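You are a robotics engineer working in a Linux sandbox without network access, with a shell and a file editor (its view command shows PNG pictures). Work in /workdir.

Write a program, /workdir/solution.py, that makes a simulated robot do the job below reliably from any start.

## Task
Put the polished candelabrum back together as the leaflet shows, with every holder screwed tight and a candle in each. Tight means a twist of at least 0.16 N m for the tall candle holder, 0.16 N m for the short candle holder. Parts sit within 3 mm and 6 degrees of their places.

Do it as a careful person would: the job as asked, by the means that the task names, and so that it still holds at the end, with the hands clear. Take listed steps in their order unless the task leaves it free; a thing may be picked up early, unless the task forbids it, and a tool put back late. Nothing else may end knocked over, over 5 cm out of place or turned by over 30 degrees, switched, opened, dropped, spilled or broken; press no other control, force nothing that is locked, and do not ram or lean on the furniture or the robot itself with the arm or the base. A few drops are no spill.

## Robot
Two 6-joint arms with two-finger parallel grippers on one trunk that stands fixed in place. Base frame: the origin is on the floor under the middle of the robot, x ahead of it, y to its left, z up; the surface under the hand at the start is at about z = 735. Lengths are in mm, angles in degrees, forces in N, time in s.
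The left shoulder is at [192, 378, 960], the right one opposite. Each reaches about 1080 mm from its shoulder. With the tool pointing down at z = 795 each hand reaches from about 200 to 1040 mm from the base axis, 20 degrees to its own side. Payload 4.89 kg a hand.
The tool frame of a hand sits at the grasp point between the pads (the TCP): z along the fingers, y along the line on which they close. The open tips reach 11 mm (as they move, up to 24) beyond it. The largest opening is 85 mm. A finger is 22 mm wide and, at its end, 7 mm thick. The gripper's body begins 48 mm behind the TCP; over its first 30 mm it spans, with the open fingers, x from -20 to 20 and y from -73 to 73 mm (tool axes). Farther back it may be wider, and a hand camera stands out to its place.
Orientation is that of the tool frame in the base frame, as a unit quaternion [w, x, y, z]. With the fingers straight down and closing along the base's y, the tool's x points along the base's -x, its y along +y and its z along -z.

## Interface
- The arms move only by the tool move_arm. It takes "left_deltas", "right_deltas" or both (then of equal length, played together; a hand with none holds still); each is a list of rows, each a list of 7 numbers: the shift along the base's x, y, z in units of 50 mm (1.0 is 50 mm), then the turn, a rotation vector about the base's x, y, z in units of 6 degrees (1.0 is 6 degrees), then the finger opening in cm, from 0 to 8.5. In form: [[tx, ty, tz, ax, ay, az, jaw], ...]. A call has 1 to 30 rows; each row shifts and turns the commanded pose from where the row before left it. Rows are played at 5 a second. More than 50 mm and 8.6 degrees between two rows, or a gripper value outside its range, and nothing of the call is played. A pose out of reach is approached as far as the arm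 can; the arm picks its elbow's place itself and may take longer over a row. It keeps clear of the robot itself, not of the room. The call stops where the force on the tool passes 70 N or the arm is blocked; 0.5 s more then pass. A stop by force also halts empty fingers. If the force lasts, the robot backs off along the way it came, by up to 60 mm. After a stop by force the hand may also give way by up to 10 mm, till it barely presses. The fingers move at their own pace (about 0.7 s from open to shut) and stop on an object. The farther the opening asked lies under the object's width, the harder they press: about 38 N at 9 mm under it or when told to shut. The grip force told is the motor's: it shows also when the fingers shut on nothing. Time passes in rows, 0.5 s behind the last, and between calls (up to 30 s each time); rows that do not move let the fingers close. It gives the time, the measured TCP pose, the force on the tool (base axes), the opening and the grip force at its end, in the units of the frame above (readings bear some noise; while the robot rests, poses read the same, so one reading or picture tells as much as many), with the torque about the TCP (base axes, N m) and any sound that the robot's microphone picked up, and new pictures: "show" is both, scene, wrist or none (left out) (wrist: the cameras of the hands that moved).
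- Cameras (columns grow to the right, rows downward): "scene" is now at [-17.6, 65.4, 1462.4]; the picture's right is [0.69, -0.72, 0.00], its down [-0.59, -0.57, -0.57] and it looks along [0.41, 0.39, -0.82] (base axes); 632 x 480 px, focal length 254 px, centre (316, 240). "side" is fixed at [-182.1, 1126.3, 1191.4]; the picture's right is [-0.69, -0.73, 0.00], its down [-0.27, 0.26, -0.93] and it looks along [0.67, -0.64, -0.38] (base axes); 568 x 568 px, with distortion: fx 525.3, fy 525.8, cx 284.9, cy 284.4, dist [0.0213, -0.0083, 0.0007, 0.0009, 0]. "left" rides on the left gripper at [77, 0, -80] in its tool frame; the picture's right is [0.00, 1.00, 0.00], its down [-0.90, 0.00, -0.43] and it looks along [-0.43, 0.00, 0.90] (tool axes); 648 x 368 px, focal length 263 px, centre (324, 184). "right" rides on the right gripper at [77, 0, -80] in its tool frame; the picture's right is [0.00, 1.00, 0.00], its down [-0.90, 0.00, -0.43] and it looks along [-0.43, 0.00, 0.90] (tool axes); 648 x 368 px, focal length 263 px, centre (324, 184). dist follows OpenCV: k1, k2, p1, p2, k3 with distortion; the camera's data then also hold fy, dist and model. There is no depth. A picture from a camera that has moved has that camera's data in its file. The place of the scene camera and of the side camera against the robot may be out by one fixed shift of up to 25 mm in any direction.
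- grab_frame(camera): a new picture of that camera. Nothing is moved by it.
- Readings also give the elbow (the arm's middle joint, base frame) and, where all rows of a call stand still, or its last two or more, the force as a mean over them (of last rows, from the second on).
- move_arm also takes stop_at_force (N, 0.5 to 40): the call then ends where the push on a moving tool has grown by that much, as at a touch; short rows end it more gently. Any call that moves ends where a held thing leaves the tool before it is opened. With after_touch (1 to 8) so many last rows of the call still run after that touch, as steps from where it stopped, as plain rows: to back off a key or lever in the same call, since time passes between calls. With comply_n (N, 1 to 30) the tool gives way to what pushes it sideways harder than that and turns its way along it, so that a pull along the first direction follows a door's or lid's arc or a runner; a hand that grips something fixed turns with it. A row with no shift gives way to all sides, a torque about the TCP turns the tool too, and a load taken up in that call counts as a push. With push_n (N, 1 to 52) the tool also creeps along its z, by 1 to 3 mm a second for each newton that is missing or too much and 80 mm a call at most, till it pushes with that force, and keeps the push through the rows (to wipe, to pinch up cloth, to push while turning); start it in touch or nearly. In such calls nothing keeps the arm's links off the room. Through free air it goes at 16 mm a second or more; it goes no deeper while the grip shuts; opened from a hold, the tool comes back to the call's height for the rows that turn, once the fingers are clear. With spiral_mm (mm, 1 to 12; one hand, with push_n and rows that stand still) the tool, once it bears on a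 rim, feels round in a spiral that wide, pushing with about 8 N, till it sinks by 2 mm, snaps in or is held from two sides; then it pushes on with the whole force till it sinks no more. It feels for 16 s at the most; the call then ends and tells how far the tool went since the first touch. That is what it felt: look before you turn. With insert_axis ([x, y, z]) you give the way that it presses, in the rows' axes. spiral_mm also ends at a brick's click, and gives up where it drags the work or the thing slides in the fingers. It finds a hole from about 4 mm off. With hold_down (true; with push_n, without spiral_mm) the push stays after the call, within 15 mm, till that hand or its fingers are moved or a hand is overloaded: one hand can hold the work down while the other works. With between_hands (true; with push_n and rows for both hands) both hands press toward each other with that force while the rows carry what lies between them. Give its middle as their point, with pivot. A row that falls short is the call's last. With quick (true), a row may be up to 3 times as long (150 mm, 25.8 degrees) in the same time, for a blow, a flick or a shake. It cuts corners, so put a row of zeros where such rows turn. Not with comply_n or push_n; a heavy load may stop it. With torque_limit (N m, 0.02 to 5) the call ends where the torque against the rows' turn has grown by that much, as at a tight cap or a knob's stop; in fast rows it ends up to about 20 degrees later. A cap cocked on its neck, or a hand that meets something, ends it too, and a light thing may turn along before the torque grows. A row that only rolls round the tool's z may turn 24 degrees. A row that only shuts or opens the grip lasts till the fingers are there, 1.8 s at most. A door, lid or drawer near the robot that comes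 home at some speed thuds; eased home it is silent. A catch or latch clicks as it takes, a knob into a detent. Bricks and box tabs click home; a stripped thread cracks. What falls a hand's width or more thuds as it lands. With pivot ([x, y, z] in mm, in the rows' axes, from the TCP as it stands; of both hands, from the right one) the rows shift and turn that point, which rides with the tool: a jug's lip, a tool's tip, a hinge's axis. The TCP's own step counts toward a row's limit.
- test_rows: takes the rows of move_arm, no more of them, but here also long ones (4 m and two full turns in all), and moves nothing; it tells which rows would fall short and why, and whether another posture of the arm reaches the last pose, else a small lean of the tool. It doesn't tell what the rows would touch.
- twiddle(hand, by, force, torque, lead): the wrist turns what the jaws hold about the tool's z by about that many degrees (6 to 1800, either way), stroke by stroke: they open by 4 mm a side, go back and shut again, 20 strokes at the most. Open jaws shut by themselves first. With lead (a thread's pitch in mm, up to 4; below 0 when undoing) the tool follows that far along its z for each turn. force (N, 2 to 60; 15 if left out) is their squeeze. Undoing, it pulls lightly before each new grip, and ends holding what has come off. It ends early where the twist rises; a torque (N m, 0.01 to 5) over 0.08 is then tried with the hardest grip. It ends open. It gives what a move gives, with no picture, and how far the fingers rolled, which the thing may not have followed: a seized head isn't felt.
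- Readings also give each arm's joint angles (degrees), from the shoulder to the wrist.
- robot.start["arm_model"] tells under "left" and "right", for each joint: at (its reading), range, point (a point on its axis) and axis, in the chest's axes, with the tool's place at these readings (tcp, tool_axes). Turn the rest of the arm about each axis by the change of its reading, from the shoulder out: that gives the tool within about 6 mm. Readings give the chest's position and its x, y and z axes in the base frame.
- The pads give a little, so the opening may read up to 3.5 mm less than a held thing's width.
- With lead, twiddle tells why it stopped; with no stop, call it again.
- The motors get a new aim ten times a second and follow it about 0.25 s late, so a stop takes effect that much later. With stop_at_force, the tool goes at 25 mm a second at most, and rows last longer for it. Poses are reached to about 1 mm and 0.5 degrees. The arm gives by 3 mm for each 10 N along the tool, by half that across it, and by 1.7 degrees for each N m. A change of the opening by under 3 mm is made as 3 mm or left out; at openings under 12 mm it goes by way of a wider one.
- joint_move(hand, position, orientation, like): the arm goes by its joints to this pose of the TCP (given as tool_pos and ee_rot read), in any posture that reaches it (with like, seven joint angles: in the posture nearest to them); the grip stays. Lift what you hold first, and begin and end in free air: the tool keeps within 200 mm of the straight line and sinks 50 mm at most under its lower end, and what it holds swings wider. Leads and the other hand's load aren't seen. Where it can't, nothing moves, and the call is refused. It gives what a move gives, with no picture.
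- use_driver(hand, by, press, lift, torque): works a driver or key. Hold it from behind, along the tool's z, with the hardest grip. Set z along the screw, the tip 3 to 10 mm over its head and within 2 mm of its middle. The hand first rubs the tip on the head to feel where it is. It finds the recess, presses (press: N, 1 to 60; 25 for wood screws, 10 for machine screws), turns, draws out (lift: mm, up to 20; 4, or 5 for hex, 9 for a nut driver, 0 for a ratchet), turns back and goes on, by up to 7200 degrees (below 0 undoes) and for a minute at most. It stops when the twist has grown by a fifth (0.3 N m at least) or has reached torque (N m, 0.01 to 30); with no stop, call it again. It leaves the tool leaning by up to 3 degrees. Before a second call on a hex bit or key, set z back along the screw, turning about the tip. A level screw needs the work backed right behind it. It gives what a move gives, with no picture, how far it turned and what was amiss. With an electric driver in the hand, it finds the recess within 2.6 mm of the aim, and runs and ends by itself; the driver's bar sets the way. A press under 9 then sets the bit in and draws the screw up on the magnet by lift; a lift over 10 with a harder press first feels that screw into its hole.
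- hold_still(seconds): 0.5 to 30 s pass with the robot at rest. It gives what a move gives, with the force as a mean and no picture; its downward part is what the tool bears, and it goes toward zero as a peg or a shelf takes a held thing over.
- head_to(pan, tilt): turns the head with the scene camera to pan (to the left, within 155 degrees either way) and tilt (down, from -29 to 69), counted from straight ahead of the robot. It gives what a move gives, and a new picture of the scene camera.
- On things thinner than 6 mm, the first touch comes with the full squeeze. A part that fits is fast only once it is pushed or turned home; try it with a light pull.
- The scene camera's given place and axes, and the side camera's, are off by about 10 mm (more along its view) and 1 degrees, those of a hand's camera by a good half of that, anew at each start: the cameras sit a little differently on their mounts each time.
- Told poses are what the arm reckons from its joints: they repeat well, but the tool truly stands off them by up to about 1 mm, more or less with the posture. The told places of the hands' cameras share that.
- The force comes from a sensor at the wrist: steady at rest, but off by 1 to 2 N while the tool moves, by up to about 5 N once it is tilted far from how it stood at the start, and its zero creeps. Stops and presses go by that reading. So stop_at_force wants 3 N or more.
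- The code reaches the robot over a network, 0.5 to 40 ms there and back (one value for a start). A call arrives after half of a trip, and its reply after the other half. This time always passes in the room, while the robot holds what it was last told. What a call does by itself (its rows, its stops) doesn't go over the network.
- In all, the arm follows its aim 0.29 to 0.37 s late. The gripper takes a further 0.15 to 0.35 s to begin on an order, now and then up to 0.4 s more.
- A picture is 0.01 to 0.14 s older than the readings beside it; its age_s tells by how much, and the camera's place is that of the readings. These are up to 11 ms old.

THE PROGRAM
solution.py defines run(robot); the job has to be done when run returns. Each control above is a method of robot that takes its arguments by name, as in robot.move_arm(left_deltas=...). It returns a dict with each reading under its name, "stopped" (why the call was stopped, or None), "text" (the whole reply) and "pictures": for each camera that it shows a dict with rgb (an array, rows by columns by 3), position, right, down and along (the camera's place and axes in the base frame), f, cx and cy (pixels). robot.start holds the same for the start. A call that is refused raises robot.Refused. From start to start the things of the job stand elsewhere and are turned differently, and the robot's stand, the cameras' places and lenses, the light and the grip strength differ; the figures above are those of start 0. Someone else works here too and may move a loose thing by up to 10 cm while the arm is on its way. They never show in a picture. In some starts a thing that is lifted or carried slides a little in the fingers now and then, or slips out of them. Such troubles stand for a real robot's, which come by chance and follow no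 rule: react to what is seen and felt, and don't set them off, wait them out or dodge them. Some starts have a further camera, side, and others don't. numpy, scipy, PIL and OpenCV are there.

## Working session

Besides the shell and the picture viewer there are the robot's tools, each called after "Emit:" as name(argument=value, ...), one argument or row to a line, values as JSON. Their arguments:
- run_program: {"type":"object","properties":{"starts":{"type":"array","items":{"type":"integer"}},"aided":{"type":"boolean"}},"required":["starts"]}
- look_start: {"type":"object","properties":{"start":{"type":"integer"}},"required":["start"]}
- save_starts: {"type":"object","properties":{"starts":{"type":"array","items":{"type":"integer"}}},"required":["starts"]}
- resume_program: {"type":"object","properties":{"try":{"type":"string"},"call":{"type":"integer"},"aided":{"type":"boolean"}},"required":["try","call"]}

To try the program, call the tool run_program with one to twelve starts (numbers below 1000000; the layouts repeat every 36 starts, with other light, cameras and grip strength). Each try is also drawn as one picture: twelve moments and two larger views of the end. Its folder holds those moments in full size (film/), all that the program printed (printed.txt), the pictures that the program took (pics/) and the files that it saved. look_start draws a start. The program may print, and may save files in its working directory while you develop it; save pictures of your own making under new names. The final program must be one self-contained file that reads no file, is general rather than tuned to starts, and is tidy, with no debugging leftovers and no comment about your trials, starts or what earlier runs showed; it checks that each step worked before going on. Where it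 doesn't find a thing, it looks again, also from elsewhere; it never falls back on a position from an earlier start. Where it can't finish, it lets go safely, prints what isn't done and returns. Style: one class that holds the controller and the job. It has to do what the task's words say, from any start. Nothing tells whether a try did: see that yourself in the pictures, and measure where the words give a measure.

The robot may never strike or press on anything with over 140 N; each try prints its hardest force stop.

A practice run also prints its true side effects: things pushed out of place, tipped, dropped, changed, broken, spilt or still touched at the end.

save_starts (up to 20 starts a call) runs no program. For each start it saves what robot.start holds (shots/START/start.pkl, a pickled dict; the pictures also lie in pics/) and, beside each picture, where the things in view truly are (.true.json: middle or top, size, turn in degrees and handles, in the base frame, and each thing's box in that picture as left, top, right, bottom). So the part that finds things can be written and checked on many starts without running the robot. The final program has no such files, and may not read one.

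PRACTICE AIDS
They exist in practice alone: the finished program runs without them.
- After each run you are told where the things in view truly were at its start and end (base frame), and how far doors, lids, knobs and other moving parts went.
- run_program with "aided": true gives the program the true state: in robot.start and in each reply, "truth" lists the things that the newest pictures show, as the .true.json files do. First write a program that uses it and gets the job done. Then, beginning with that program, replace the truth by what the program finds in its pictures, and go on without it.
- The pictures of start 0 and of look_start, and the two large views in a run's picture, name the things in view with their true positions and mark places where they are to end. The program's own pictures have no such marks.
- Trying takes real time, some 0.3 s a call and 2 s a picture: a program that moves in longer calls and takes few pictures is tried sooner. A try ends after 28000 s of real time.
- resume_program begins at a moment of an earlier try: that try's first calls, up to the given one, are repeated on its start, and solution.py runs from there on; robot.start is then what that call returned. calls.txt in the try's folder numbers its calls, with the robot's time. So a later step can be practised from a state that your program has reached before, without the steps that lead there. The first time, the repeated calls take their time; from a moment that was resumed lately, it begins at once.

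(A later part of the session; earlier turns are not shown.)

Emit:
run_program(
  starts=[379,380,381,383,384,385,386,387,388,389,390,392],
  aided=true,
)

```text
start 379: the program ran to its end; ended at 1885 s after 603 calls; force stops 0; side effects: none; picture: runs/029_start379/film.png
truly, at the start (base frame, mm): fluted column middle [587.0, 204.0, 764.0], turned 69.0 degrees; round collar middle [508.0, 123.0, 745.0], turned -30.0 degrees; candelabrum branch middle [909.0, 146.0, 766.0], turned -50.0 degrees; drip pan middle [458.0, -16.0, 758.0], turned -135.0 degrees; drip pan middle [397.0, -76.0, 758.0], turned -135.0 degrees; drip pan middle [518.0, -76.0, 758.0], turned -135.0 degrees; drip pan middle [458.0, -136.0, 758.0], turned -135.0 degrees; ivory candle middle [670.0, -108.0, 793.0], turned -135.0 degrees; ivory candle middle [627.0, -150.0, 793.0], turned -135.0 degrees; ivory candle middle [585.0, -193.0, 793.0], turned -135.0 degrees; ivory candle middle [542.0, -235.0, 793.0], turned -135.0 degrees; ivory candle middle [500.0, -278.0, 793.0], turned -135.0 degrees; tall candle holder middle [832.0, -126.0, 749.0], turned -138.0 degrees; short candle holder middle [723.0, 249.0, 762.0], turned -45.0 degrees; short candle holder middle [856.0, 438.0, 754.0], turned 63.0 degrees; short candle holder middle [736.0, 318.0, 757.0], turned 111.0 degrees
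truly, at the end (base frame, mm): fluted column middle [641.0, 53.0, 802.0], turned 65.0 degrees; round collar middle [641.0, 53.0, 841.0], turned -37.0 degrees; candelabrum branch middle [640.0, 53.0, 858.0], turned -49.0 degrees; drip pan middle [580.0, 123.0, 876.0], turned -139.0 degrees; drip pan middle [701.0, -16.0, 876.0], turned -139.0 degrees; drip pan middle [710.0, 113.0, 876.0], turned -139.0 degrees; drip pan middle [571.0, -7.0, 876.0], turned -139.0 degrees; ivory candle middle [709.0, 113.0, 940.0], turned -138.0 degrees; ivory candle middle [580.0, 123.0, 940.0], turned -134.0 degrees; ivory candle middle [571.0, -7.0, 940.0], turned -134.0 degrees; ivory candle middle [700.0, -18.0, 940.0], turned -135.0 degrees; ivory candle middle [640.0, 53.0, 955.0], turned -135.0 degrees; tall candle holder middle [641.0, 53.0, 901.0], turned 12.0 degrees; short candle holder middle [710.0, 113.0, 893.0], turned -73.0 degrees; short candle holder middle [580.0, 122.0, 893.0], turned 1.0 degrees; short candle holder middle [571.0, -7.0, 893.0], turned 168.0 degrees
The candelabrum is put together.
fitted 17 troubles 0 searches 0 spirals 5 heard 0 cpu 157

start 380: the program ran to its end; ended at 1925 s after 617 calls; force stops 0; side effects: none; picture: runs/029_start380/film.png
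truly, at the start (base frame, mm): fluted column middle [584.0, 85.0, 772.0], turned 24.0 degrees; round collar middle [545.0, -228.0, 753.0], turned 113.0 degrees; candelabrum branch middle [982.0, 127.0, 766.0], turned -113.0 degrees; drip pan middle [493.0, -52.0, 758.0], turned -135.0 degrees; drip pan middle [433.0, -112.0, 758.0], turned -135.0 degrees; drip pan middle [553.0, -112.0, 758.0], turned -135.0 degrees; drip pan middle [493.0, -172.0, 758.0], turned -135.0 degrees; ivory candle middle [705.0, -144.0, 793.0], turned -135.0 degrees; ivory candle middle [663.0, -186.0, 793.0], turned -135.0 degrees; ivory candle middle [620.0, -228.0, 793.0], turned -135.0 degrees; ivory candle middle [578.0, -271.0, 793.0], turned -135.0 degrees; ivory candle middle [535.0, -313.0, 793.0], turned -135.0 degrees; tall candle holder middle [624.0, -78.0, 757.0], turned -171.0 degrees; short candle holder middle [712.0, 219.0, 758.0], turned 127.0 degrees; short candle holder middle [779.0, 264.0, 758.0], turned 171.0 degrees; short candle holder middle [844.0, 322.0, 758.0], turned 53.0 degrees
truly, at the end (base frame, mm): fluted column middle [682.0, 17.0, 802.0], turned 23.0 degrees; round collar middle [683.0, 17.0, 841.0], turned 45.0 degrees; candelabrum branch middle [683.0, 17.0, 858.0], turned -138.0 degrees; drip pan middle [620.0, 84.0, 876.0], turned -137.0 degrees; drip pan middle [745.0, -50.0, 876.0], turned -137.0 degrees; drip pan middle [751.0, 78.0, 876.0], turned -137.0 degrees; drip pan middle [615.0, -45.0, 876.0], turned -137.0 degrees; ivory candle middle [750.0, 79.0, 940.0], turned -136.0 degrees; ivory candle middle [620.0, 85.0, 940.0], turned -134.0 degrees; ivory candle middle [614.0, -45.0, 940.0], turned -146.0 degrees; ivory candle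 middle [744.0, -51.0, 940.0], turned -135.0 degrees; ivory candle middle [683.0, 18.0, 955.0], turned -135.0 degrees; tall candle holder middle [683.0, 17.0, 901.0], turned 41.0 degrees; short candle holder middle [750.0, 79.0, 893.0], turned 15.0 degrees; short candle holder middle [745.0, -51.0, 893.0], turned 74.0 degrees; short candle holder middle [621.0, 85.0, 893.0], turned 37.0 degrees
The candelabrum is put together.
fitted 17 troubles 0 searches 0 spirals 6 heard 0 cpu 161

start 381: the program ran to its end; ended at 2065 s after 659 calls; force stops 0; side effects: none; picture: runs/029_start381/film.png
truly, at the start (base frame, mm): fluted column middle [589.0, 247.0, 772.0], turned -170.0 degrees; round collar middle [528.0, 171.0, 753.0], turned 81.0 degrees; candelabrum branch middle [936.0, 214.0, 766.0], turned 146.0 degrees; drip pan middle [457.0, 54.0, 758.0], turned -135.0 degrees; drip pan middle [397.0, -6.0, 758.0], turned -135.0 degrees; drip pan middle [518.0, -6.0, 758.0], turned -135.0 degrees; drip pan middle [457.0, -66.0, 758.0], turned -135.0 degrees; ivory candle middle [670.0, -37.0, 793.0], turned -135.0 degrees; ivory candle middle [627.0, -80.0, 793.0], turned -135.0 degrees; ivory candle middle [585.0, -122.0, 793.0], turned -135.0 degrees; ivory candle middle [542.0, -165.0, 793.0], turned -135.0 degrees; ivory candle middle [500.0, -207.0, 793.0], turned -135.0 degrees; tall candle holder middle [709.0, -170.0, 749.0], turned 139.0 degrees; short candle holder middle [755.0, 275.0, 758.0], turned 136.0 degrees; short candle holder middle [800.0, 322.0, 758.0], turned -89.0 degrees; short candle holder middle [876.0, 369.0, 758.0], turned 143.0 degrees
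truly, at the end (base frame, mm): fluted column middle [655.0, 127.0, 802.0], turned -170.0 degrees; round collar middle [655.0, 128.0, 841.0], turned 81.0 degrees; candelabrum branch middle [655.0, 128.0, 858.0], turned 134.0 degrees; drip pan middle [592.0, 194.0, 876.0], turned -121.0 degrees; drip pan middle [718.0, 62.0, 876.0], turned -136.0 degrees; drip pan middle [721.0, 191.0, 876.0], turned -136.0 degrees; drip pan middle [589.0, 65.0, 876.0], turned -137.0 degrees; ivory candle middle [721.0, 192.0, 940.0], turned -135.0 degrees; ivory candle middle [591.0, 194.0, 940.0], turned -135.0 degrees; ivory candle middle [590.0, 64.0, 940.0], turned -135.0 degrees; ivory candle middle [719.0, 61.0, 940.0], turned -135.0 degrees; ivory candle middle [655.0, 127.0, 955.0], turned -136.0 degrees; tall candle holder middle [655.0, 127.0, 901.0], turned 78.0 degrees; short candle holder middle [719.0, 61.0, 893.0], turned 69.0 degrees; short candle holder middle [591.0, 194.0, 893.0], turned 66.0 degrees; short candle holder middle [721.0, 191.0, 893.0], turned 6.0 degrees
The candelabrum is put together.
fitted 17 troubles 0 searches 0 spirals 3 heard 0 cpu 183

start 383: the program ran to its end; ended at 331 s after 159 calls; force stops 0; side effects: none; picture: runs/029_start383/film.png
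truly, at the start (base frame, mm): fluted column middle [765.0, 70.0, 772.0], turned 135.0 degrees; round collar middle [486.0, 31.0, 745.0], turned -149.0 degrees; candelabrum branch middle [974.0, 139.0, 766.0], turned -116.0 degrees; drip pan middle [493.0, -51.0, 758.0], turned -135.0 degrees; drip pan middle [433.0, -112.0, 758.0], turned -135.0 degrees; drip pan middle [553.0, -112.0, 758.0], turned -135.0 degrees; drip pan middle [493.0, -172.0, 758.0], turned -135.0 degrees; ivory candle middle [705.0, -143.0, 793.0], turned -135.0 degrees; ivory candle middle [663.0, -186.0, 793.0], turned -135.0 degrees; ivory candle middle [620.0, -228.0, 793.0], turned -135.0 degrees; ivory candle middle [578.0, -271.0, 793.0], turned -135.0 degrees; ivory candle middle [535.0, -313.0, 793.0], turned -135.0 degrees; tall candle holder middle [779.0, -173.0, 752.0], turned -29.0 degrees; short candle holder middle [758.0, 214.0, 762.0], turned -45.0 degrees; short candle holder middle [811.0, 267.0, 762.0], turned -45.0 degrees; short candle holder middle [839.0, 326.0, 758.0], turned -26.0 degrees
truly, at the end (base frame, mm): fluted column middle [688.0, 16.0, 802.0], turned 135.0 degrees; round collar middle [486.0, 31.0, 745.0], turned -149.0 degrees; candelabrum branch middle [974.0, 139.0, 766.0], turned -116.0 degrees; drip pan middle [493.0, -51.0, 758.0], turned -135.0 degrees; drip pan middle [433.0, -112.0, 758.0], turned -135.0 degrees; drip pan middle [553.0, -112.0, 758.0], turned -135.0 degrees; drip pan middle [493.0, -172.0, 758.0], turned -135.0 degrees; ivory candle middle [705.0, -143.0, 793.0], turned -135.0 degrees; ivory candle middle [663.0, -186.0, 793.0], turned -135.0 degrees; ivory candle middle [620.0, -228.0, 793.0], turned -135.0 degrees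; ivory candle middle [578.0, -271.0, 793.0], turned -135.0 degrees; ivory candle middle [535.0, -313.0, 793.0], turned -135.0 degrees; tall candle holder middle [777.0, -177.0, 752.0], turned -115.0 degrees; short candle holder middle [758.0, 214.0, 762.0], turned -45.0 degrees; short candle holder middle [811.0, 267.0, 762.0], turned -45.0 degrees; short candle holder middle [840.0, 327.0, 758.0], turned 33.0 degrees
Stopped: the collar was not caught.
Not done: collar, branch, tall holder, pan, pan, pan, pan, short holder, short holder, short holder, short holder, candle, candle, candle, candle, candle.
fitted 1 troubles 6 searches 0 spirals 0 heard 0 cpu 51

start 384: the program ran to its end; ended at 2104 s after 713 calls; force stops 0; side effects: none; picture: runs/029_start384/film.png
truly, at the start (base frame, mm): fluted column middle [596.0, 138.0, 764.0], turned -29.0 degrees; round collar middle [682.0, -249.0, 753.0], turned -22.0 degrees; candelabrum branch middle [917.0, 100.0, 766.0], turned 71.0 degrees; drip pan middle [458.0, -87.0, 758.0], turned -135.0 degrees; drip pan middle [397.0, -147.0, 758.0], turned -135.0 degrees; drip pan middle [518.0, -147.0, 758.0], turned -135.0 degrees; drip pan middle [458.0, -207.0, 758.0], turned -135.0 degrees; ivory candle middle [670.0, -179.0, 793.0], turned -135.0 degrees; ivory candle middle [627.0, -221.0, 793.0], turned -135.0 degrees; ivory candle middle [585.0, -264.0, 793.0], turned -135.0 degrees; ivory candle middle [542.0, -306.0, 793.0], turned -135.0 degrees; ivory candle middle [500.0, -348.0, 793.0], turned -135.0 degrees; tall candle holder middle [562.0, -90.0, 757.0], turned -122.0 degrees; short candle holder middle [723.0, 178.0, 762.0], turned -45.0 degrees; short candle holder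 middle [782.0, 216.0, 758.0], turned -179.0 degrees; short candle holder middle [820.0, 259.0, 758.0], turned -44.0 degrees
truly, at the end (base frame, mm): fluted column middle [648.0, -9.0, 802.0], turned -29.0 degrees; round collar middle [648.0, -9.0, 841.0], turned -24.0 degrees; candelabrum branch middle [647.0, -9.0, 858.0], turned 43.0 degrees; drip pan middle [584.0, 58.0, 876.0], turned -134.0 degrees; drip pan middle [710.0, -77.0, 876.0], turned -135.0 degrees; drip pan middle [715.0, 54.0, 876.0], turned -135.0 degrees; drip pan middle [581.0, -73.0, 876.0], turned -134.0 degrees; ivory candle middle [715.0, 53.0, 940.0], turned -135.0 degrees; ivory candle middle [584.0, 57.0, 940.0], turned -135.0 degrees; ivory candle middle [580.0, -73.0, 940.0], turned -135.0 degrees; ivory candle middle [710.0, -77.0, 940.0], turned -135.0 degrees; ivory candle middle [647.0, -9.0, 955.0], turned -135.0 degrees; tall candle holder middle [647.0, -9.0, 901.0], turned 25.0 degrees; short candle holder middle [714.0, 54.0, 893.0], turned -68.0 degrees; short candle holder middle [580.0, -73.0, 893.0], turned 38.0 degrees; short candle holder middle [710.0, -76.0, 893.0], turned 72.0 degrees
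The candelabrum is put together.
fitted 17 troubles 0 searches 0 spirals 4 heard 0 cpu 177

start 385: the program ran to its end; ended at 1812 s after 577 calls; force stops 0; side effects: none; picture: runs/029_start385/film.png
truly, at the start (base frame, mm): fluted column middle [643.0, 77.0, 772.0], turned -180.0 degrees; round collar middle [832.0, -86.0, 753.0], turned -127.0 degrees; candelabrum branch middle [967.0, 85.0, 766.0], turned 92.0 degrees; drip pan middle [528.0, -87.0, 758.0], turned -135.0 degrees; drip pan middle [468.0, -147.0, 758.0], turned -135.0 degrees; drip pan middle [588.0, -147.0, 758.0], turned -135.0 degrees; drip pan middle [528.0, -207.0, 758.0], turned -135.0 degrees; ivory candle middle [740.0, -179.0, 793.0], turned -135.0 degrees; ivory candle middle [698.0, -221.0, 793.0], turned -135.0 degrees; ivory candle middle [656.0, -263.0, 793.0], turned -135.0 degrees; ivory candle middle [613.0, -306.0, 793.0], turned -135.0 degrees; ivory candle middle [571.0, -348.0, 793.0], turned -135.0 degrees; tall candle holder middle [541.0, -279.0, 757.0], turned 133.0 degrees; short candle holder middle [793.0, 179.0, 762.0], turned -45.0 degrees; short candle holder middle [846.0, 232.0, 762.0], turned -45.0 degrees; short candle holder middle [899.0, 285.0, 762.0], turned -45.0 degrees
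truly, at the end (base frame, mm): fluted column middle [724.0, -20.0, 802.0], turned -180.0 degrees; round collar middle [724.0, -20.0, 841.0], turned -126.0 degrees; candelabrum branch middle [724.0, -20.0, 858.0], turned 135.0 degrees; drip pan middle [659.0, 46.0, 876.0], turned -135.0 degrees; drip pan middle [788.0, -84.0, 876.0], turned -135.0 degrees; drip pan middle [789.0, 44.0, 876.0], turned -135.0 degrees; drip pan middle [659.0, -85.0, 876.0], turned -135.0 degrees; ivory candle middle [789.0, 44.0, 940.0], turned -134.0 degrees; ivory candle middle [659.0, 46.0, 940.0], turned -135.0 degrees; ivory candle middle [658.0, -85.0, 940.0], turned -135.0 degrees; ivory candle middle [788.0, -86.0, 940.0], turned -135.0 degrees; ivory candle middle [724.0, -20.0, 955.0], turned -135.0 degrees; tall candle holder middle [724.0, -20.0, 901.0], turned 100.0 degrees; short candle holder middle [789.0, 45.0, 893.0], turned -95.0 degrees; short candle holder middle [659.0, 45.0, 893.0], turned -83.0 degrees; short candle holder middle [658.0, -85.0, 893.0], turned -62.0 degrees
The candelabrum is put together.
fitted 17 troubles 0 searches 0 spirals 4 heard 0 cpu 147

start 386: the program ran to its end; ended at 1847 s after 611 calls; force stops 0; side effects: none; picture: runs/029_start386/film.png
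truly, at the start (base frame, mm): fluted column middle [321.0, 326.0, 772.0], turned 27.0 degrees; round collar middle [655.0, 356.0, 745.0], turned 9.0 degrees; candelabrum branch middle [551.0, 668.0, 766.0], turned 70.0 degrees; drip pan middle [335.0, 262.0, 758.0], turned -90.0 degrees; drip pan middle [335.0, 177.0, 758.0], turned -90.0 degrees; drip pan middle [420.0, 262.0, 758.0], turned -90.0 degrees; drip pan middle [420.0, 177.0, 758.0], turned -90.0 degrees; ivory candle middle [550.0, 347.0, 793.0], turned -90.0 degrees; ivory candle middle [550.0, 287.0, 793.0], turned -90.0 degrees; ivory candle middle [550.0, 227.0, 793.0], turned -90.0 degrees; ivory candle middle [550.0, 167.0, 793.0], turned -90.0 degrees; ivory candle middle [550.0, 107.0, 793.0], turned -90.0 degrees; tall candle holder middle [438.0, 350.0, 757.0], turned 50.0 degrees; short candle holder middle [335.0, 637.0, 762.0], turned 0.0 degrees; short candle holder middle [297.0, 576.0, 758.0], turned 179.0 degrees; short candle holder middle [305.0, 815.0, 758.0], turned 163.0 degrees
truly, at the end (base frame, mm): fluted column middle [435.0, 452.0, 802.0], turned 25.0 degrees; round collar middle [435.0, 453.0, 841.0], turned 30.0 degrees; candelabrum branch middle [436.0, 453.0, 858.0], turned 88.0 degrees; drip pan middle [438.0, 545.0, 876.0], turned -54.0 degrees; drip pan middle [433.0, 362.0, 876.0], turned -92.0 degrees; drip pan middle [528.0, 450.0, 876.0], turned -77.0 degrees; drip pan middle [345.0, 455.0, 876.0], turned -46.0 degrees; ivory candle middle [528.0, 450.0, 940.0], turned -90.0 degrees; ivory candle middle [438.0, 544.0, 940.0], turned -60.0 degrees; ivory candle middle [343.0, 457.0, 940.0], turned -45.0 degrees; ivory candle middle [433.0, 361.0, 940.0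], turned -74.0 degrees; ivory candle middle [436.0, 453.0, 955.0], turned -60.0 degrees; tall candle holder middle [436.0, 453.0, 901.0], turned 105.0 degrees; short candle holder middle [528.0, 450.0, 893.0], turned -101.0 degrees; short candle holder middle [433.0, 361.0, 893.0], turned 138.0 degrees; short candle holder middle [344.0, 456.0, 893.0], turned 106.0 degrees
The candelabrum is put together.
fitted 17 troubles 1 searches 1 spirals 9 heard 0 cpu 143

start 387: the program ran to its end; ended at 1744 s after 544 calls; force stops 0; side effects: none; picture: runs/029_start387/film.png
truly, at the start (base frame, mm): fluted column middle [395.0, 279.0, 772.0], turned -62.0 degrees; round collar middle [649.0, 196.0, 745.0], turned 104.0 degrees; candelabrum branch middle [537.0, 702.0, 766.0], turned -71.0 degrees; drip pan middle [335.0, 212.0, 758.0], turned -90.0 degrees; drip pan middle [335.0, 127.0, 758.0], turned -90.0 degrees; drip pan middle [420.0, 212.0, 758.0], turned -90.0 degrees; drip pan middle [420.0, 127.0, 758.0], turned -90.0 degrees; ivory candle middle [550.0, 297.0, 793.0], turned -90.0 degrees; ivory candle middle [550.0, 237.0, 793.0], turned -90.0 degrees; ivory candle middle [550.0, 177.0, 793.0], turned -90.0 degrees; ivory candle middle [550.0, 117.0, 793.0], turned -90.0 degrees; ivory candle middle [550.0, 57.0, 793.0], turned -90.0 degrees; tall candle holder middle [660.0, 422.0, 749.0], turned -172.0 degrees; short candle holder middle [307.0, 524.0, 758.0], turned 167.0 degrees; short candle holder middle [272.0, 651.0, 754.0], turned -143.0 degrees; short candle holder middle [335.0, 737.0, 762.0], turned 0.0 degrees
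truly, at the end (base frame, mm): fluted column middle [432.0, 401.0, 802.0], turned -60.0 degrees; round collar middle [432.0, 402.0, 841.0], turned 119.0 degrees; candelabrum branch middle [432.0, 402.0, 858.0], turned -91.0 degrees; drip pan middle [433.0, 495.0, 876.0], turned -90.0 degrees; drip pan middle [430.0, 311.0, 876.0], turned -91.0 degrees; drip pan middle [523.0, 401.0, 876.0], turned -90.0 degrees; drip pan middle [340.0, 403.0, 876.0], turned -46.0 degrees; ivory candle middle [524.0, 401.0, 940.0], turned -89.0 degrees; ivory candle middle [433.0, 495.0, 940.0], turned -60.0 degrees; ivory candle middle [340.0, 404.0, 940.0], turned -60.0 degrees; ivory candle middle [431.0, 311.0, 940.0], turned -75.0 degrees; ivory candle middle [432.0, 402.0, 955.0], turned -60.0 degrees; tall candle holder middle [432.0, 402.0, 901.0], turned -158.0 degrees; short candle holder middle [524.0, 401.0, 893.0], turned 66.0 degrees; short candle holder middle [433.0, 494.0, 893.0], turned -174.0 degrees; short candle holder middle [340.0, 403.0, 893.0], turned -91.0 degrees
The candelabrum is put together.
fitted 17 troubles 0 searches 0 spirals 12 heard 0 cpu 126

start 388: the program ran to its end; ended at 1781 s after 674 calls; force stops 0; side effects: none; picture: runs/029_start388/film.png
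truly, at the start (base frame, mm): fluted column middle [689.0, 172.0, 772.0], turned -158.0 degrees; round collar middle [588.0, 128.0, 748.0], turned -144.0 degrees; candelabrum branch middle [952.0, 132.0, 766.0], turned 77.0 degrees; drip pan middle [493.0, -52.0, 758.0], turned -135.0 degrees; drip pan middle [433.0, -112.0, 758.0], turned -135.0 degrees; drip pan middle [553.0, -112.0, 758.0], turned -135.0 degrees; drip pan middle [493.0, -172.0, 758.0], turned -135.0 degrees; ivory candle middle [705.0, -144.0, 793.0], turned -135.0 degrees; ivory candle middle [663.0, -186.0, 793.0], turned -135.0 degrees; ivory candle middle [620.0, -228.0, 793.0], turned -135.0 degrees; ivory candle middle [578.0, -271.0, 793.0], turned -135.0 degrees; ivory candle middle [535.0, -313.0, 793.0], turned -135.0 degrees; tall candle holder middle [644.0, -95.0, 757.0], turned -4.0 degrees; short candle holder middle [736.0, 246.0, 758.0], turned 63.0 degrees; short candle holder middle [792.0, 261.0, 758.0], turned 177.0 degrees; short candle holder middle [824.0, 310.0, 758.0], turned -130.0 degrees
truly, at the end (base frame, mm): fluted column middle [624.0, 66.0, 802.0], turned -173.0 degrees; round collar middle [624.0, 66.0, 841.0], turned -167.0 degrees; candelabrum branch middle [624.0, 66.0, 858.0], turned 120.0 degrees; drip pan middle [578.0, 145.0, 876.0], turned -150.0 degrees; drip pan middle [670.0, -13.0, 876.0], turned -152.0 degrees; drip pan middle [704.0, 113.0, 876.0], turned -150.0 degrees; drip pan middle [545.0, 20.0, 876.0], turned -151.0 degrees; ivory candle middle [705.0, -144.0, 793.0], turned -135.0 degrees; ivory candle middle [662.0, -186.0, 793.0], turned -135.0 degrees; ivory candle middle [620.0, -228.0, 793.0], turned -135.0 degrees; ivory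 candle middle [578.0, -271.0, 793.0], turned -135.0 degrees; ivory candle middle [535.0, -313.0, 793.0], turned -135.0 degrees; tall candle holder middle [624.0, 66.0, 901.0], turned -10.0 degrees; short candle holder middle [704.0, 113.0, 893.0], turned 73.0 degrees; short candle holder middle [578.0, 145.0, 893.0], turned 75.0 degrees; short candle holder middle [820.0, 141.0, 762.0], turned -137.0 degrees
Stopped: the short holder did not go onto its place.
Not done: short holder, short holder, short holder, candle, candle, candle, candle, candle.
fitted 9 troubles 7 searches 2 spirals 3 heard 0 cpu 168

start 389: the program ran to its end; ended at 2425 s after 994 calls; force stops 0; side effects: none; picture: runs/029_start389/film.png
truly, at the start (base frame, mm): fluted column middle [645.0, -90.0, 772.0], turned 137.0 degrees; round collar middle [836.0, -180.0, 750.0], turned 36.0 degrees; candelabrum branch middle [1004.0, 46.0, 766.0], turned -43.0 degrees; drip pan middle [528.0, -87.0, 758.0], turned -135.0 degrees; drip pan middle [468.0, -147.0, 758.0], turned -135.0 degrees; drip pan middle [588.0, -147.0, 758.0], turned -135.0 degrees; drip pan middle [528.0, -207.0, 758.0], turned -135.0 degrees; ivory candle middle [740.0, -179.0, 793.0], turned -135.0 degrees; ivory candle middle [698.0, -221.0, 793.0], turned -135.0 degrees; ivory candle middle [656.0, -263.0, 793.0], turned -135.0 degrees; ivory candle middle [613.0, -306.0, 793.0], turned -135.0 degrees; ivory candle middle [571.0, -348.0, 793.0], turned -135.0 degrees; tall candle holder middle [784.0, -240.0, 752.0], turned -50.0 degrees; short candle holder middle [887.0, 144.0, 758.0], turned 131.0 degrees; short candle holder middle [896.0, 282.0, 758.0], turned -81.0 degrees;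 short candle holder middle [924.0, 192.0, 758.0], turned -17.0 degrees
truly, at the end (base frame, mm): fluted column middle [723.0, -20.0, 802.0], turned 138.0 degrees; round collar middle [836.0, -180.0, 750.0], turned 36.0 degrees; candelabrum branch middle [1004.0, 46.0, 766.0], turned -43.0 degrees; drip pan middle [528.0, -87.0, 758.0], turned -135.0 degrees; drip pan middle [468.0, -147.0, 758.0], turned -135.0 degrees; drip pan middle [588.0, -147.0, 758.0], turned -135.0 degrees; drip pan middle [528.0, -207.0, 758.0], turned -135.0 degrees; ivory candle middle [740.0, -179.0, 793.0], turned -135.0 degrees; ivory candle middle [698.0, -221.0, 793.0], turned -135.0 degrees; ivory candle middle [656.0, -263.0, 793.0], turned -135.0 degrees; ivory candle middle [613.0, -306.0, 793.0], turned -135.0 degrees; ivory candle middle [571.0, -348.0, 793.0], turned -135.0 degrees; tall candle holder middle [784.0, -240.0, 752.0], turned -50.0 degrees; short candle holder middle [888.0, 145.0, 758.0], turned 72.0 degrees; short candle holder middle [897.0, 282.0, 758.0], turned -22.0 degrees; short candle holder middle [923.0, 191.0, 758.0], turned -77.0 degrees
Stopped: no collar is to be found.
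Not done: collar, branch, tall holder, pan, pan, pan, pan, short holder, short holder, short holder, short holder, candle, candle, candle, candle, candle.
fitted 1 troubles 6 searches 25 spirals 0 heard 0 cpu 234

start 390: the program ran to its end; ended at 1897 s after 623 calls; force stops 0; side effects: none; picture: runs/029_start390/film.png
truly, at the start (base frame, mm): fluted column middle [614.0, 191.0, 772.0], turned -151.0 degrees; round collar middle [664.0, 279.0, 746.0], turned -1.0 degrees; candelabrum branch middle [912.0, 216.0, 766.0], turned -36.0 degrees; drip pan middle [493.0, 19.0, 758.0], turned -135.0 degrees; drip pan middle [433.0, -41.0, 758.0], turned -135.0 degrees; drip pan middle [553.0, -41.0, 758.0], turned -135.0 degrees; drip pan middle [493.0, -101.0, 758.0], turned -135.0 degrees; ivory candle middle [705.0, -73.0, 793.0], turned -135.0 degrees; ivory candle middle [663.0, -115.0, 793.0], turned -135.0 degrees; ivory candle middle [620.0, -158.0, 793.0], turned -135.0 degrees; ivory candle middle [578.0, -200.0, 793.0], turned -135.0 degrees; ivory candle middle [535.0, -243.0, 793.0], turned -135.0 degrees; tall candle holder middle [881.0, -106.0, 749.0], turned -46.0 degrees; short candle holder middle [746.0, 318.0, 758.0], turned 137.0 degrees; short candle holder middle [789.0, 356.0, 758.0], turned 48.0 degrees; short candle holder middle [864.0, 390.0, 762.0], turned -45.0 degrees
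truly, at the end (base frame, mm): fluted column middle [691.0, 84.0, 802.0], turned -147.0 degrees; round collar middle [691.0, 84.0, 841.0], turned 0.0 degrees; candelabrum branch middle [691.0, 83.0, 858.0], turned -42.0 degrees; drip pan middle [622.0, 146.0, 876.0], turned -133.0 degrees; drip pan middle [758.0, 22.0, 876.0], turned -133.0 degrees; drip pan middle [752.0, 151.0, 876.0], turned -133.0 degrees; drip pan middle [628.0, 16.0, 876.0], turned -132.0 degrees; ivory candle middle [753.0, 152.0, 940.0], turned -135.0 degrees; ivory candle middle [623.0, 145.0, 940.0], turned -135.0 degrees; ivory candle middle [628.0, 16.0, 940.0], turned -134.0 degrees; ivory candle middle [758.0, 21.0, 940.0], turned -135.0 degrees; ivory candle middle [690.0, 83.0, 955.0], turned -135.0 degrees; tall candle holder middle [691.0, 84.0, 901.0], turned 138.0 degrees; short candle holder middle [623.0, 145.0, 893.0], turned 47.0 degrees; short candle holder middle [629.0, 15.0, 893.0], turned 41.0 degrees; short candle holder middle [753.0, 151.0, 893.0], turned -84.0 degrees
The candelabrum is put together.
fitted 17 troubles 1 searches 1 spirals 4 heard 0 cpu 172

start 392: the program ran to its end; ended at 1852 s after 649 calls; force stops 0; side effects: none; picture: runs/029_start392/film.png
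truly, at the start (base frame, mm): fluted column middle [485.0, 248.0, 772.0], turned -56.0 degrees; round collar middle [648.0, 408.0, 753.0], turned -50.0 degrees; candelabrum branch middle [633.0, 611.0, 766.0], turned 78.0 degrees; drip pan middle [435.0, 162.0, 758.0], turned -90.0 degrees; drip pan middle [435.0, 77.0, 758.0], turned -90.0 degrees; drip pan middle [520.0, 162.0, 758.0], turned -90.0 degrees; drip pan middle [520.0, 77.0, 758.0], turned -90.0 degrees; ivory candle middle [650.0, 247.0, 793.0], turned -90.0 degrees; ivory candle middle [650.0, 187.0, 793.0], turned -90.0 degrees; ivory candle middle [650.0, 127.0, 793.0], turned -90.0 degrees; ivory candle middle [650.0, 67.0, 793.0], turned -90.0 degrees; ivory candle middle [650.0, 7.0, 793.0], turned -90.0 degrees; tall candle holder middle [720.0, 213.0, 752.0], turned -20.0 degrees; short candle holder middle [407.0, 508.0, 758.0], turned -8.0 degrees; short candle holder middle [475.0, 601.0, 758.0], turned 153.0 degrees; short candle holder middle [424.0, 709.0, 758.0], turned 8.0 degrees
truly, at the end (base frame, mm): fluted column middle [524.0, 349.0, 802.0], turned -59.0 degrees; round collar middle [524.0, 348.0, 841.0], turned -50.0 degrees; candelabrum branch middle [523.0, 349.0, 858.0], turned 90.0 degrees; drip pan middle [523.0, 441.0, 876.0], turned -60.0 degrees; drip pan middle [524.0, 258.0, 876.0], turned -75.0 degrees; drip pan middle [616.0, 349.0, 876.0], turned -90.0 degrees; drip pan middle [432.0, 348.0, 876.0], turned -75.0 degrees; ivory candle middle [615.0, 350.0, 940.0], turned -90.0 degrees; ivory candle middle [523.0, 440.0, 940.0], turned -60.0 degrees; ivory candle middle [432.0, 348.0, 940.0], turned -75.0 degrees; ivory candle middle [525.0, 256.0, 940.0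], turned -90.0 degrees; ivory candle middle [524.0, 348.0, 955.0], turned -60.0 degrees; tall candle holder middle [523.0, 349.0, 901.0], turned 176.0 degrees; short candle holder middle [524.0, 257.0, 893.0], turned -83.0 degrees; short candle holder middle [431.0, 348.0, 893.0], turned 110.0 degrees; short candle holder middle [523.0, 441.0, 893.0], turned -72.0 degrees
The candelabrum is put together.
fitted 17 troubles 0 searches 1 spirals 6 heard 0 cpu 159
```

```bash
cd /workdir && sed -n 7,60p runs/029_start383/log.txt | sed 's/base \[.*candle \[[^|]*|//' | cut -c1-330; echo; echo 389; sed -n 7,45p runs/029_start389/log.txt | sed 's/base \[.*candle \[[^|]*|//' | cut -c1-430
```

```text
[92 #45 p20] stock missing []  pan [-116 -185  758] t0 2136 | pan [-116 -270  758] t0 2076 | pan [ -31 -185  758] t0 2049 | pan [ -31 -270  758] t0 1985 | branch [ 91 289 767] t0 1804 | short  [-117  190  762] t0 952 | short  [-117  264  762] t0 892 | tall h [173 -68 752] t93 597 | column [ -9  91 772] t0 596 | short  [-138  326
[92 #45 p20] ===== column None
[124 #50 p22] inspect column [ -9.  91. 772.] t 0 y 45 d [ 0.  -0.3  0. ] g 525 798 m 0.65 err [-1.2 -1.   0. ] t0
[135 #54 p24] locate left [-1.6 -1.3  0. ] 0.0 0.8
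[140 #57 p25]   still column 0.66 0.65
[140 #57 p25] exact column [-10.  92. 772.] t 0 y 45 d [0.3 0.9 0. ] g 0 0 m 0.0 err [-0.9 -0.1  0. ] t0
[145 #60 p25] pick column left [315.  30.] bite 12.0 open 58.0 cost 24 w 39.9 39.2 [-0.5  0.3 -0. ]
[152 #64 p26] hover left [315.  30.] foot [20.   0.  46.4] snap [ 0.8 -0.2  0. ] 0.59 err [-0.2  0.9 -0.4] t0
[158 #65 p26]   touch True left [ 0.6 -0.4 -0.1] [-1.0, -0.5, 1.1] 39.9
[162 #67 p26] placed column [-26.  -0. 802.] t 0 y 90 d [0. 0. 0.] g 0 0 m 0.0 no truth
[162 #68 p27]   sits column 0.43
[162 #68 p27] ===== collar None
[168 #72 p29] inspect collar [-180. -132.  745.] t 0 y 45 d [-0.2  0.2  0. ] g 345 500 m 0.66 err [-0.7  1.   0. ] t0
[178 #76 p31] locate left [ 0.  -0.1  0. ] -0.2 0.79
[183 #79 p32]   still collar 0.71 0.71
[183 #79 p32] exact collar [-179. -132.  745.] t 0 y 45 d [ 0.5 -0.6  0. ] g 0 0 m 0.0 err [-0.2  0.4  0. ] t0
[186 #81 p32] pick collar left [300.   0.] bite 8.5 open 52.3 cost 9 w 0.0 1.6 [0.8 0.5 3.3]
[189 #83 p32] TROUBLE the collar was not caught
    persist>fit
[189 #83 p32] ===== collar None
[196 #87 p34] inspect collar [-180. -132.  745.] t 0 y 45 d [0. 0. 0.] g 328 472 m 0.62 err [-0.7  1.   0. ] t0
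[206 #91 p36] locate left [ 0.  -0.2  0. ] 0.2 0.79
[210 #94 p37]   still collar 0.72 0.72
[210 #94 p37] exact collar [-179. -132.  745.] t 0 y 45 d [ 0.6 -0.4  0. ] g 0 0 m 0.0 err [-0.1  0.6  0. ] t0
[214 #96 p37] pick collar left [300.   0.] bite 8.5 open 52.3 cost 9 w 0.0 0.1 [ 0.4 -0.2  3.4]
[216 #98 p37] TROUBLE the collar was not caught
    persist>fit
[216 #98 p37] ===== collar None
[223 #102 p39] inspect collar [-180. -132.  745.] t 0 y 45 d [-0.3 -0.2  0. ] g 333 477 m 0.63 err [-0.9  0.7  0. ] t0
[233 #106 p41] locate left [0.3 0.1 0. ] -0.2 0.79
[237 #109 p42]   still collar 0.69 0.69
[237 #109 p42] exact collar [-179. -132.  745.] t 0 y 45 d [ 0.9 -0.3  0. ] g 0 0 m 0.0 err [-0.   0.4  0. ] t0
[241 #111 p42] pick collar left [300.   0.] bite 8.5 open 52.3 cost 9 w 0.0 0.1 [-0.1  0.4  3.5]
[244 #113 p42] TROUBLE the collar was not caught
    persist>fit
[244 #113 p42] ===== collar None
[250 #117 p44] inspect collar [-180. -132.  745.] t 0 y 45 d [0.  0.2 0. ] g 351 509 m 0.66 err [-0.9  1.   0. ] t0
[260 #121 p46] locate left [0. 0. 0.] 0.2 0.8
[264 #124 p47]   still collar 0.71 0.71
[264 #124 p47] exact collar [-179. -132.  745.] t 0 y 45 d [ 0.7 -0.6  0. ] g 0 0 m 0.0 err [-0.2  0.4  0. ] t0
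[268 #126 p47] pick collar left [300.   0.] bite 8.5 open 52.3 cost 9 w 0.0 0.0 [0.2 0.  3.8]
[271 #128 p47] TROUBLE the collar was not caught
    persist>fit
[271 #128 p47] ===== collar None
[277 #132 p49] inspect collar [-180. -132.  745.] t 0 y 45 d [0. 0. 0.] g 344 507 m 0.65 err [-0.9  1.   0. ] t0
[287 #136 p51] locate left [-0.4  0.3  0. ] -0.2 0.81
[292 #139 p52]   still collar 0.72 0.72
[292 #139 p52] exact collar [-179. -132.  745.] t 0 y 45 d [ 0.7 -0.5  0. ] g 0 0 m 0.0 err [-0.2  0.5  0. ] t0
[295 #141 p52] pick collar left [300.   0.] bite 8.5 open 52.3 cost 9 w 0.0 0.1 [ 0.1 -0.2  3.7]
[298 #143 p52] TROUBLE the collar was not caught
    persist>fit
[298 #143 p52] ===== collar None
[304 #147 p54] inspect collar [-180. -132.  745.] t 0 y 45 d [0. 0. 0.] g 338 507 m 0.64 err [-0.9  1.   0. ] t0
[315 #151 p56] locate left [ 0.1 -0.3  0. ] 0.0 0.8

389
[92 #46 p20] stock missing ['collar']  pan [-116 -186  758] t0 2155 | pan [-116 -271  758] t0 2100 | pan [ -31 -186  758] t0 2055 | pan [ -31 -271  758] t0 2045 | branch [127 244 767] t0 1295 | column [ -32 -105  772] t0 921 | short  [-25 231 758] t87 573 | short  [-118  335  758] t87 517 | short  [ -1  94 758] t87 439 | tall h [ 174 -115  752] t93 429 | short  [-35 291 758] t87 421
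[92 #46 p20] search 1 ['collar']
[135 #61 p27] stock missing ['collar']  pan [-116 -186  758] t0 2155 | pan [-116 -271  758] t0 2100 | pan [ -31 -186  758] t0 2055 | pan [ -31 -271  758] t0 2045 | branch [127 244 767] t0 1295 | column [ -32 -105  772] t0 921 | short  [-25 231 758] t87 573 | short  [-118  335  758] t87 517 | short  [ -1  94 758] t87 439 | tall h [ 174 -115  752] t93 429 | short  [-35 291 758] t87 421
[135 #61 p27] search 2 ['collar']
[172 #77 p34]   near candle [  99. -281.  793.] 0.28
[172 #77 p34] stock missing ['collar']  pan [-116 -186  758] t0 2155 | pan [-116 -271  758] t0 2100 | pan [ -31 -186  758] t0 2055 | pan [ -31 -271  758] t0 2045 | branch [127 244 767] t0 1295 | column [ -32 -105  772] t0 921 | short  [-25 231 758] t87 573 | short  [-118  335  758] t87 517 | short  [ -1  94 758] t87 439 | tall h [ 174 -115  752] t93 429 | short  [-35 291 758] t87 421
[172 #77 p34] ===== column None
[191 #82 p36] inspect column [ -31. -106.  772.] t 0 y 45 d [ 0.3 -0.7  0. ] g 495 725 m 0.63 err [ 0.4 -1.   0. ] t0
[202 #86 p38] locate right [-0.6  0.1  0. ] 0.2 0.82
[207 #89 p39]   still column 0.45 0.45
[207 #89 p39] exact column [ -31. -106.  772.] t 0 y 45 d [-0.3 -0.6  0. ] g 0 0 m 0.0 err [ 0.1 -1.6  0. ] t0
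[212 #92 p39] pick column right [ 0. 30.] bite 12.0 open 58.0 cost 24 w 40.7 26.7 [-0.4 -0.6  0.4]
[218 #96 p40] hover right [ 0. 30.] foot [20.3  0.  46.7] snap [-0.5 -0.9  0. ] 0.57 err [ 0.5 -0.3 -0.7] t0
[224 #97 p40]   touch True left [-0.4  0.3  0.3] [-0.3, -1.0, -0.2] 40.7
[227 #99 p40] placed column [-26.  -1. 802.] t 0 y 90 d [0. 0. 0.] g 0 0 m 0.0 no truth
[227 #100 p41]   sits column 0.34
[227 #100 p41] ===== collar None
[246 #105 p43] inspect short holder [-34. 290. 758.] t 87 y -151 d [ 0.3 -1.7  0. ] g 643 638 m 0.72 err [-0.2 -0.4 -0.1] t87
[262 #110 p45] inspect tall holder [ 174. -114.  752.] t 92 y -6 d [ 0.2  0.2 -0.1] g 681 681 m 0.69 err [ 0.1 -2.1 -0. ] t93
[277 #115 p47] inspect short holder [ -0.  94. 758.] t 87 y -113 d [ 0.6 -0.5  0. ] g 633 628 m 0.73 no truth
[284 #119 p49] inspect short holder [-118.  336.  758.] t 87 y 146 d [1.4 0.7 0. ] g 616 611 m 0.7 err [-0.6  0.7 -0.1] t87
[292 #123 p51] inspect short holder [-25. 233. 758.] t 87 y -3 d [0.9 1.  0. ] g 685 680 m 0.78 err [ 0.6 -0.8 -0.1] t87
[292 #123 p51] search 3 ['collar']
[328 #139 p58] stock missing ['collar']  pan [-116 -186  758] t0 2155 | pan [-116 -271  758] t0 2100 | pan [ -31 -186  758] t0 2055 | pan [ -31 -271  758] t0 2045 | branch [127 244 767] t0 1295 | short  [-34 290 758] t87 638 | tall h [ 174 -114  752] t92 681 | short  [  0  94 758] t87 628 | short  [-118  336  758] t87 611 | short  [-25 233 758] t87 680
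[338 #143 p60] inspect short holder [-117.  336.  758.] t 87 y 145 d [ 0.  -0.3  0. ] g 628 623 m 0.71 err [-0.6  0.4 -0.1] t87
[345 #147 p62] inspect short holder [ -0.  94. 758.] t 87 y -115 d [ 0. -0.  0.] g 644 639 m 0.74 no truth
[355 #151 p64] inspect short holder [-34. 290. 758.] t 87 y -152 d [0. 0. 0.] g 658 654 m 0.74 err [-0.2 -0.4 -0.1] t87
[364 #155 p66] inspect short holder [-26. 233. 758.] t 87 y -3 d [-0.2  0.3  0. ] g 699 694 m 0.79 err [ 0.4 -0.5 -0.1] t87
[380 #160 p68] inspect tall holder [ 174. -114.  752.] t 93 y -6 d [0.  0.  0.2] g 684 684 m 0.69 err [ 0.1 -2.1  0.2] t93
[380 #160 p68] search 4 ['collar']
[410 #175 p75] stock missing ['collar']  pan [-116 -186  758] t0 2155 | pan [-116 -271  758] t0 2100 | pan [ -31 -186  758] t0 2055 | pan [ -31 -271  758] t0 2045 | branch [127 244 767] t0 1295 | short  [-117  336  758] t87 623 | short  [  0  94 758] t87 639 | short  [-34 290 758] t87 654 | short  [-26 233 758] t87 694 | tall h [ 174 -114  752] t93 684
[422 #179 p77] inspect short holder [-118.  336.  758.] t 87 y 144 d [-0.3  0.   0. ] g 609 604 m 0.68 err [-0.9  0.4 -0.1] t87
[428 #183 p79] inspect short holder [ -0.  94. 758.] t 87 y -114 d [-0.2  0.2  0. ] g 646 642 m 0.73 no truth
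[438 #187 p81] inspect short holder [-34. 290. 758.] t 87 y -152 d [0. 0. 0.] g 658 654 m 0.74 err [-0.2 -0.4 -0.1] t87
[454 #192 p83] inspect tall holder [ 174. -114.  752.] t 93 y -5 d [0.  0.2 0. ] g 686 686 m 0.69 err [ 0.1 -1.9  0.2] t93
[470 #197 p85] inspect short holder [-25. 233. 758.] t 87 y -3 d [ 0.  -0.2  0. ] g 704 699 m 0.79 err [ 0.4 -0.7 -0.1] t87
[470 #197 p85] search 5 ['collar']
[506 #213 p92] stock missing ['collar']  pan [-116 -186  758] t0 2155 | pan [-116 -271  758] t0 2100 | pan [ -31 -186  758] t0 2055 | pan [ -31 -271  758] t0 2045 | branch [127 244 767] t0 1295 | short  [-118  336  758] t87 604 | short  [  0  94 758] t87 642 | short  [-34 290 758] t87 654 | tall h [ 174 -114  752] t93 686 | short  [-25 233 758] t87 699
[515 #217 p94] inspect short holder [-118.  336.  758.] t 87 y 144 d [0.  0.3 0. ] g 619 614 m 0.7 err [-0.9  0.7 -0.1] t87
```

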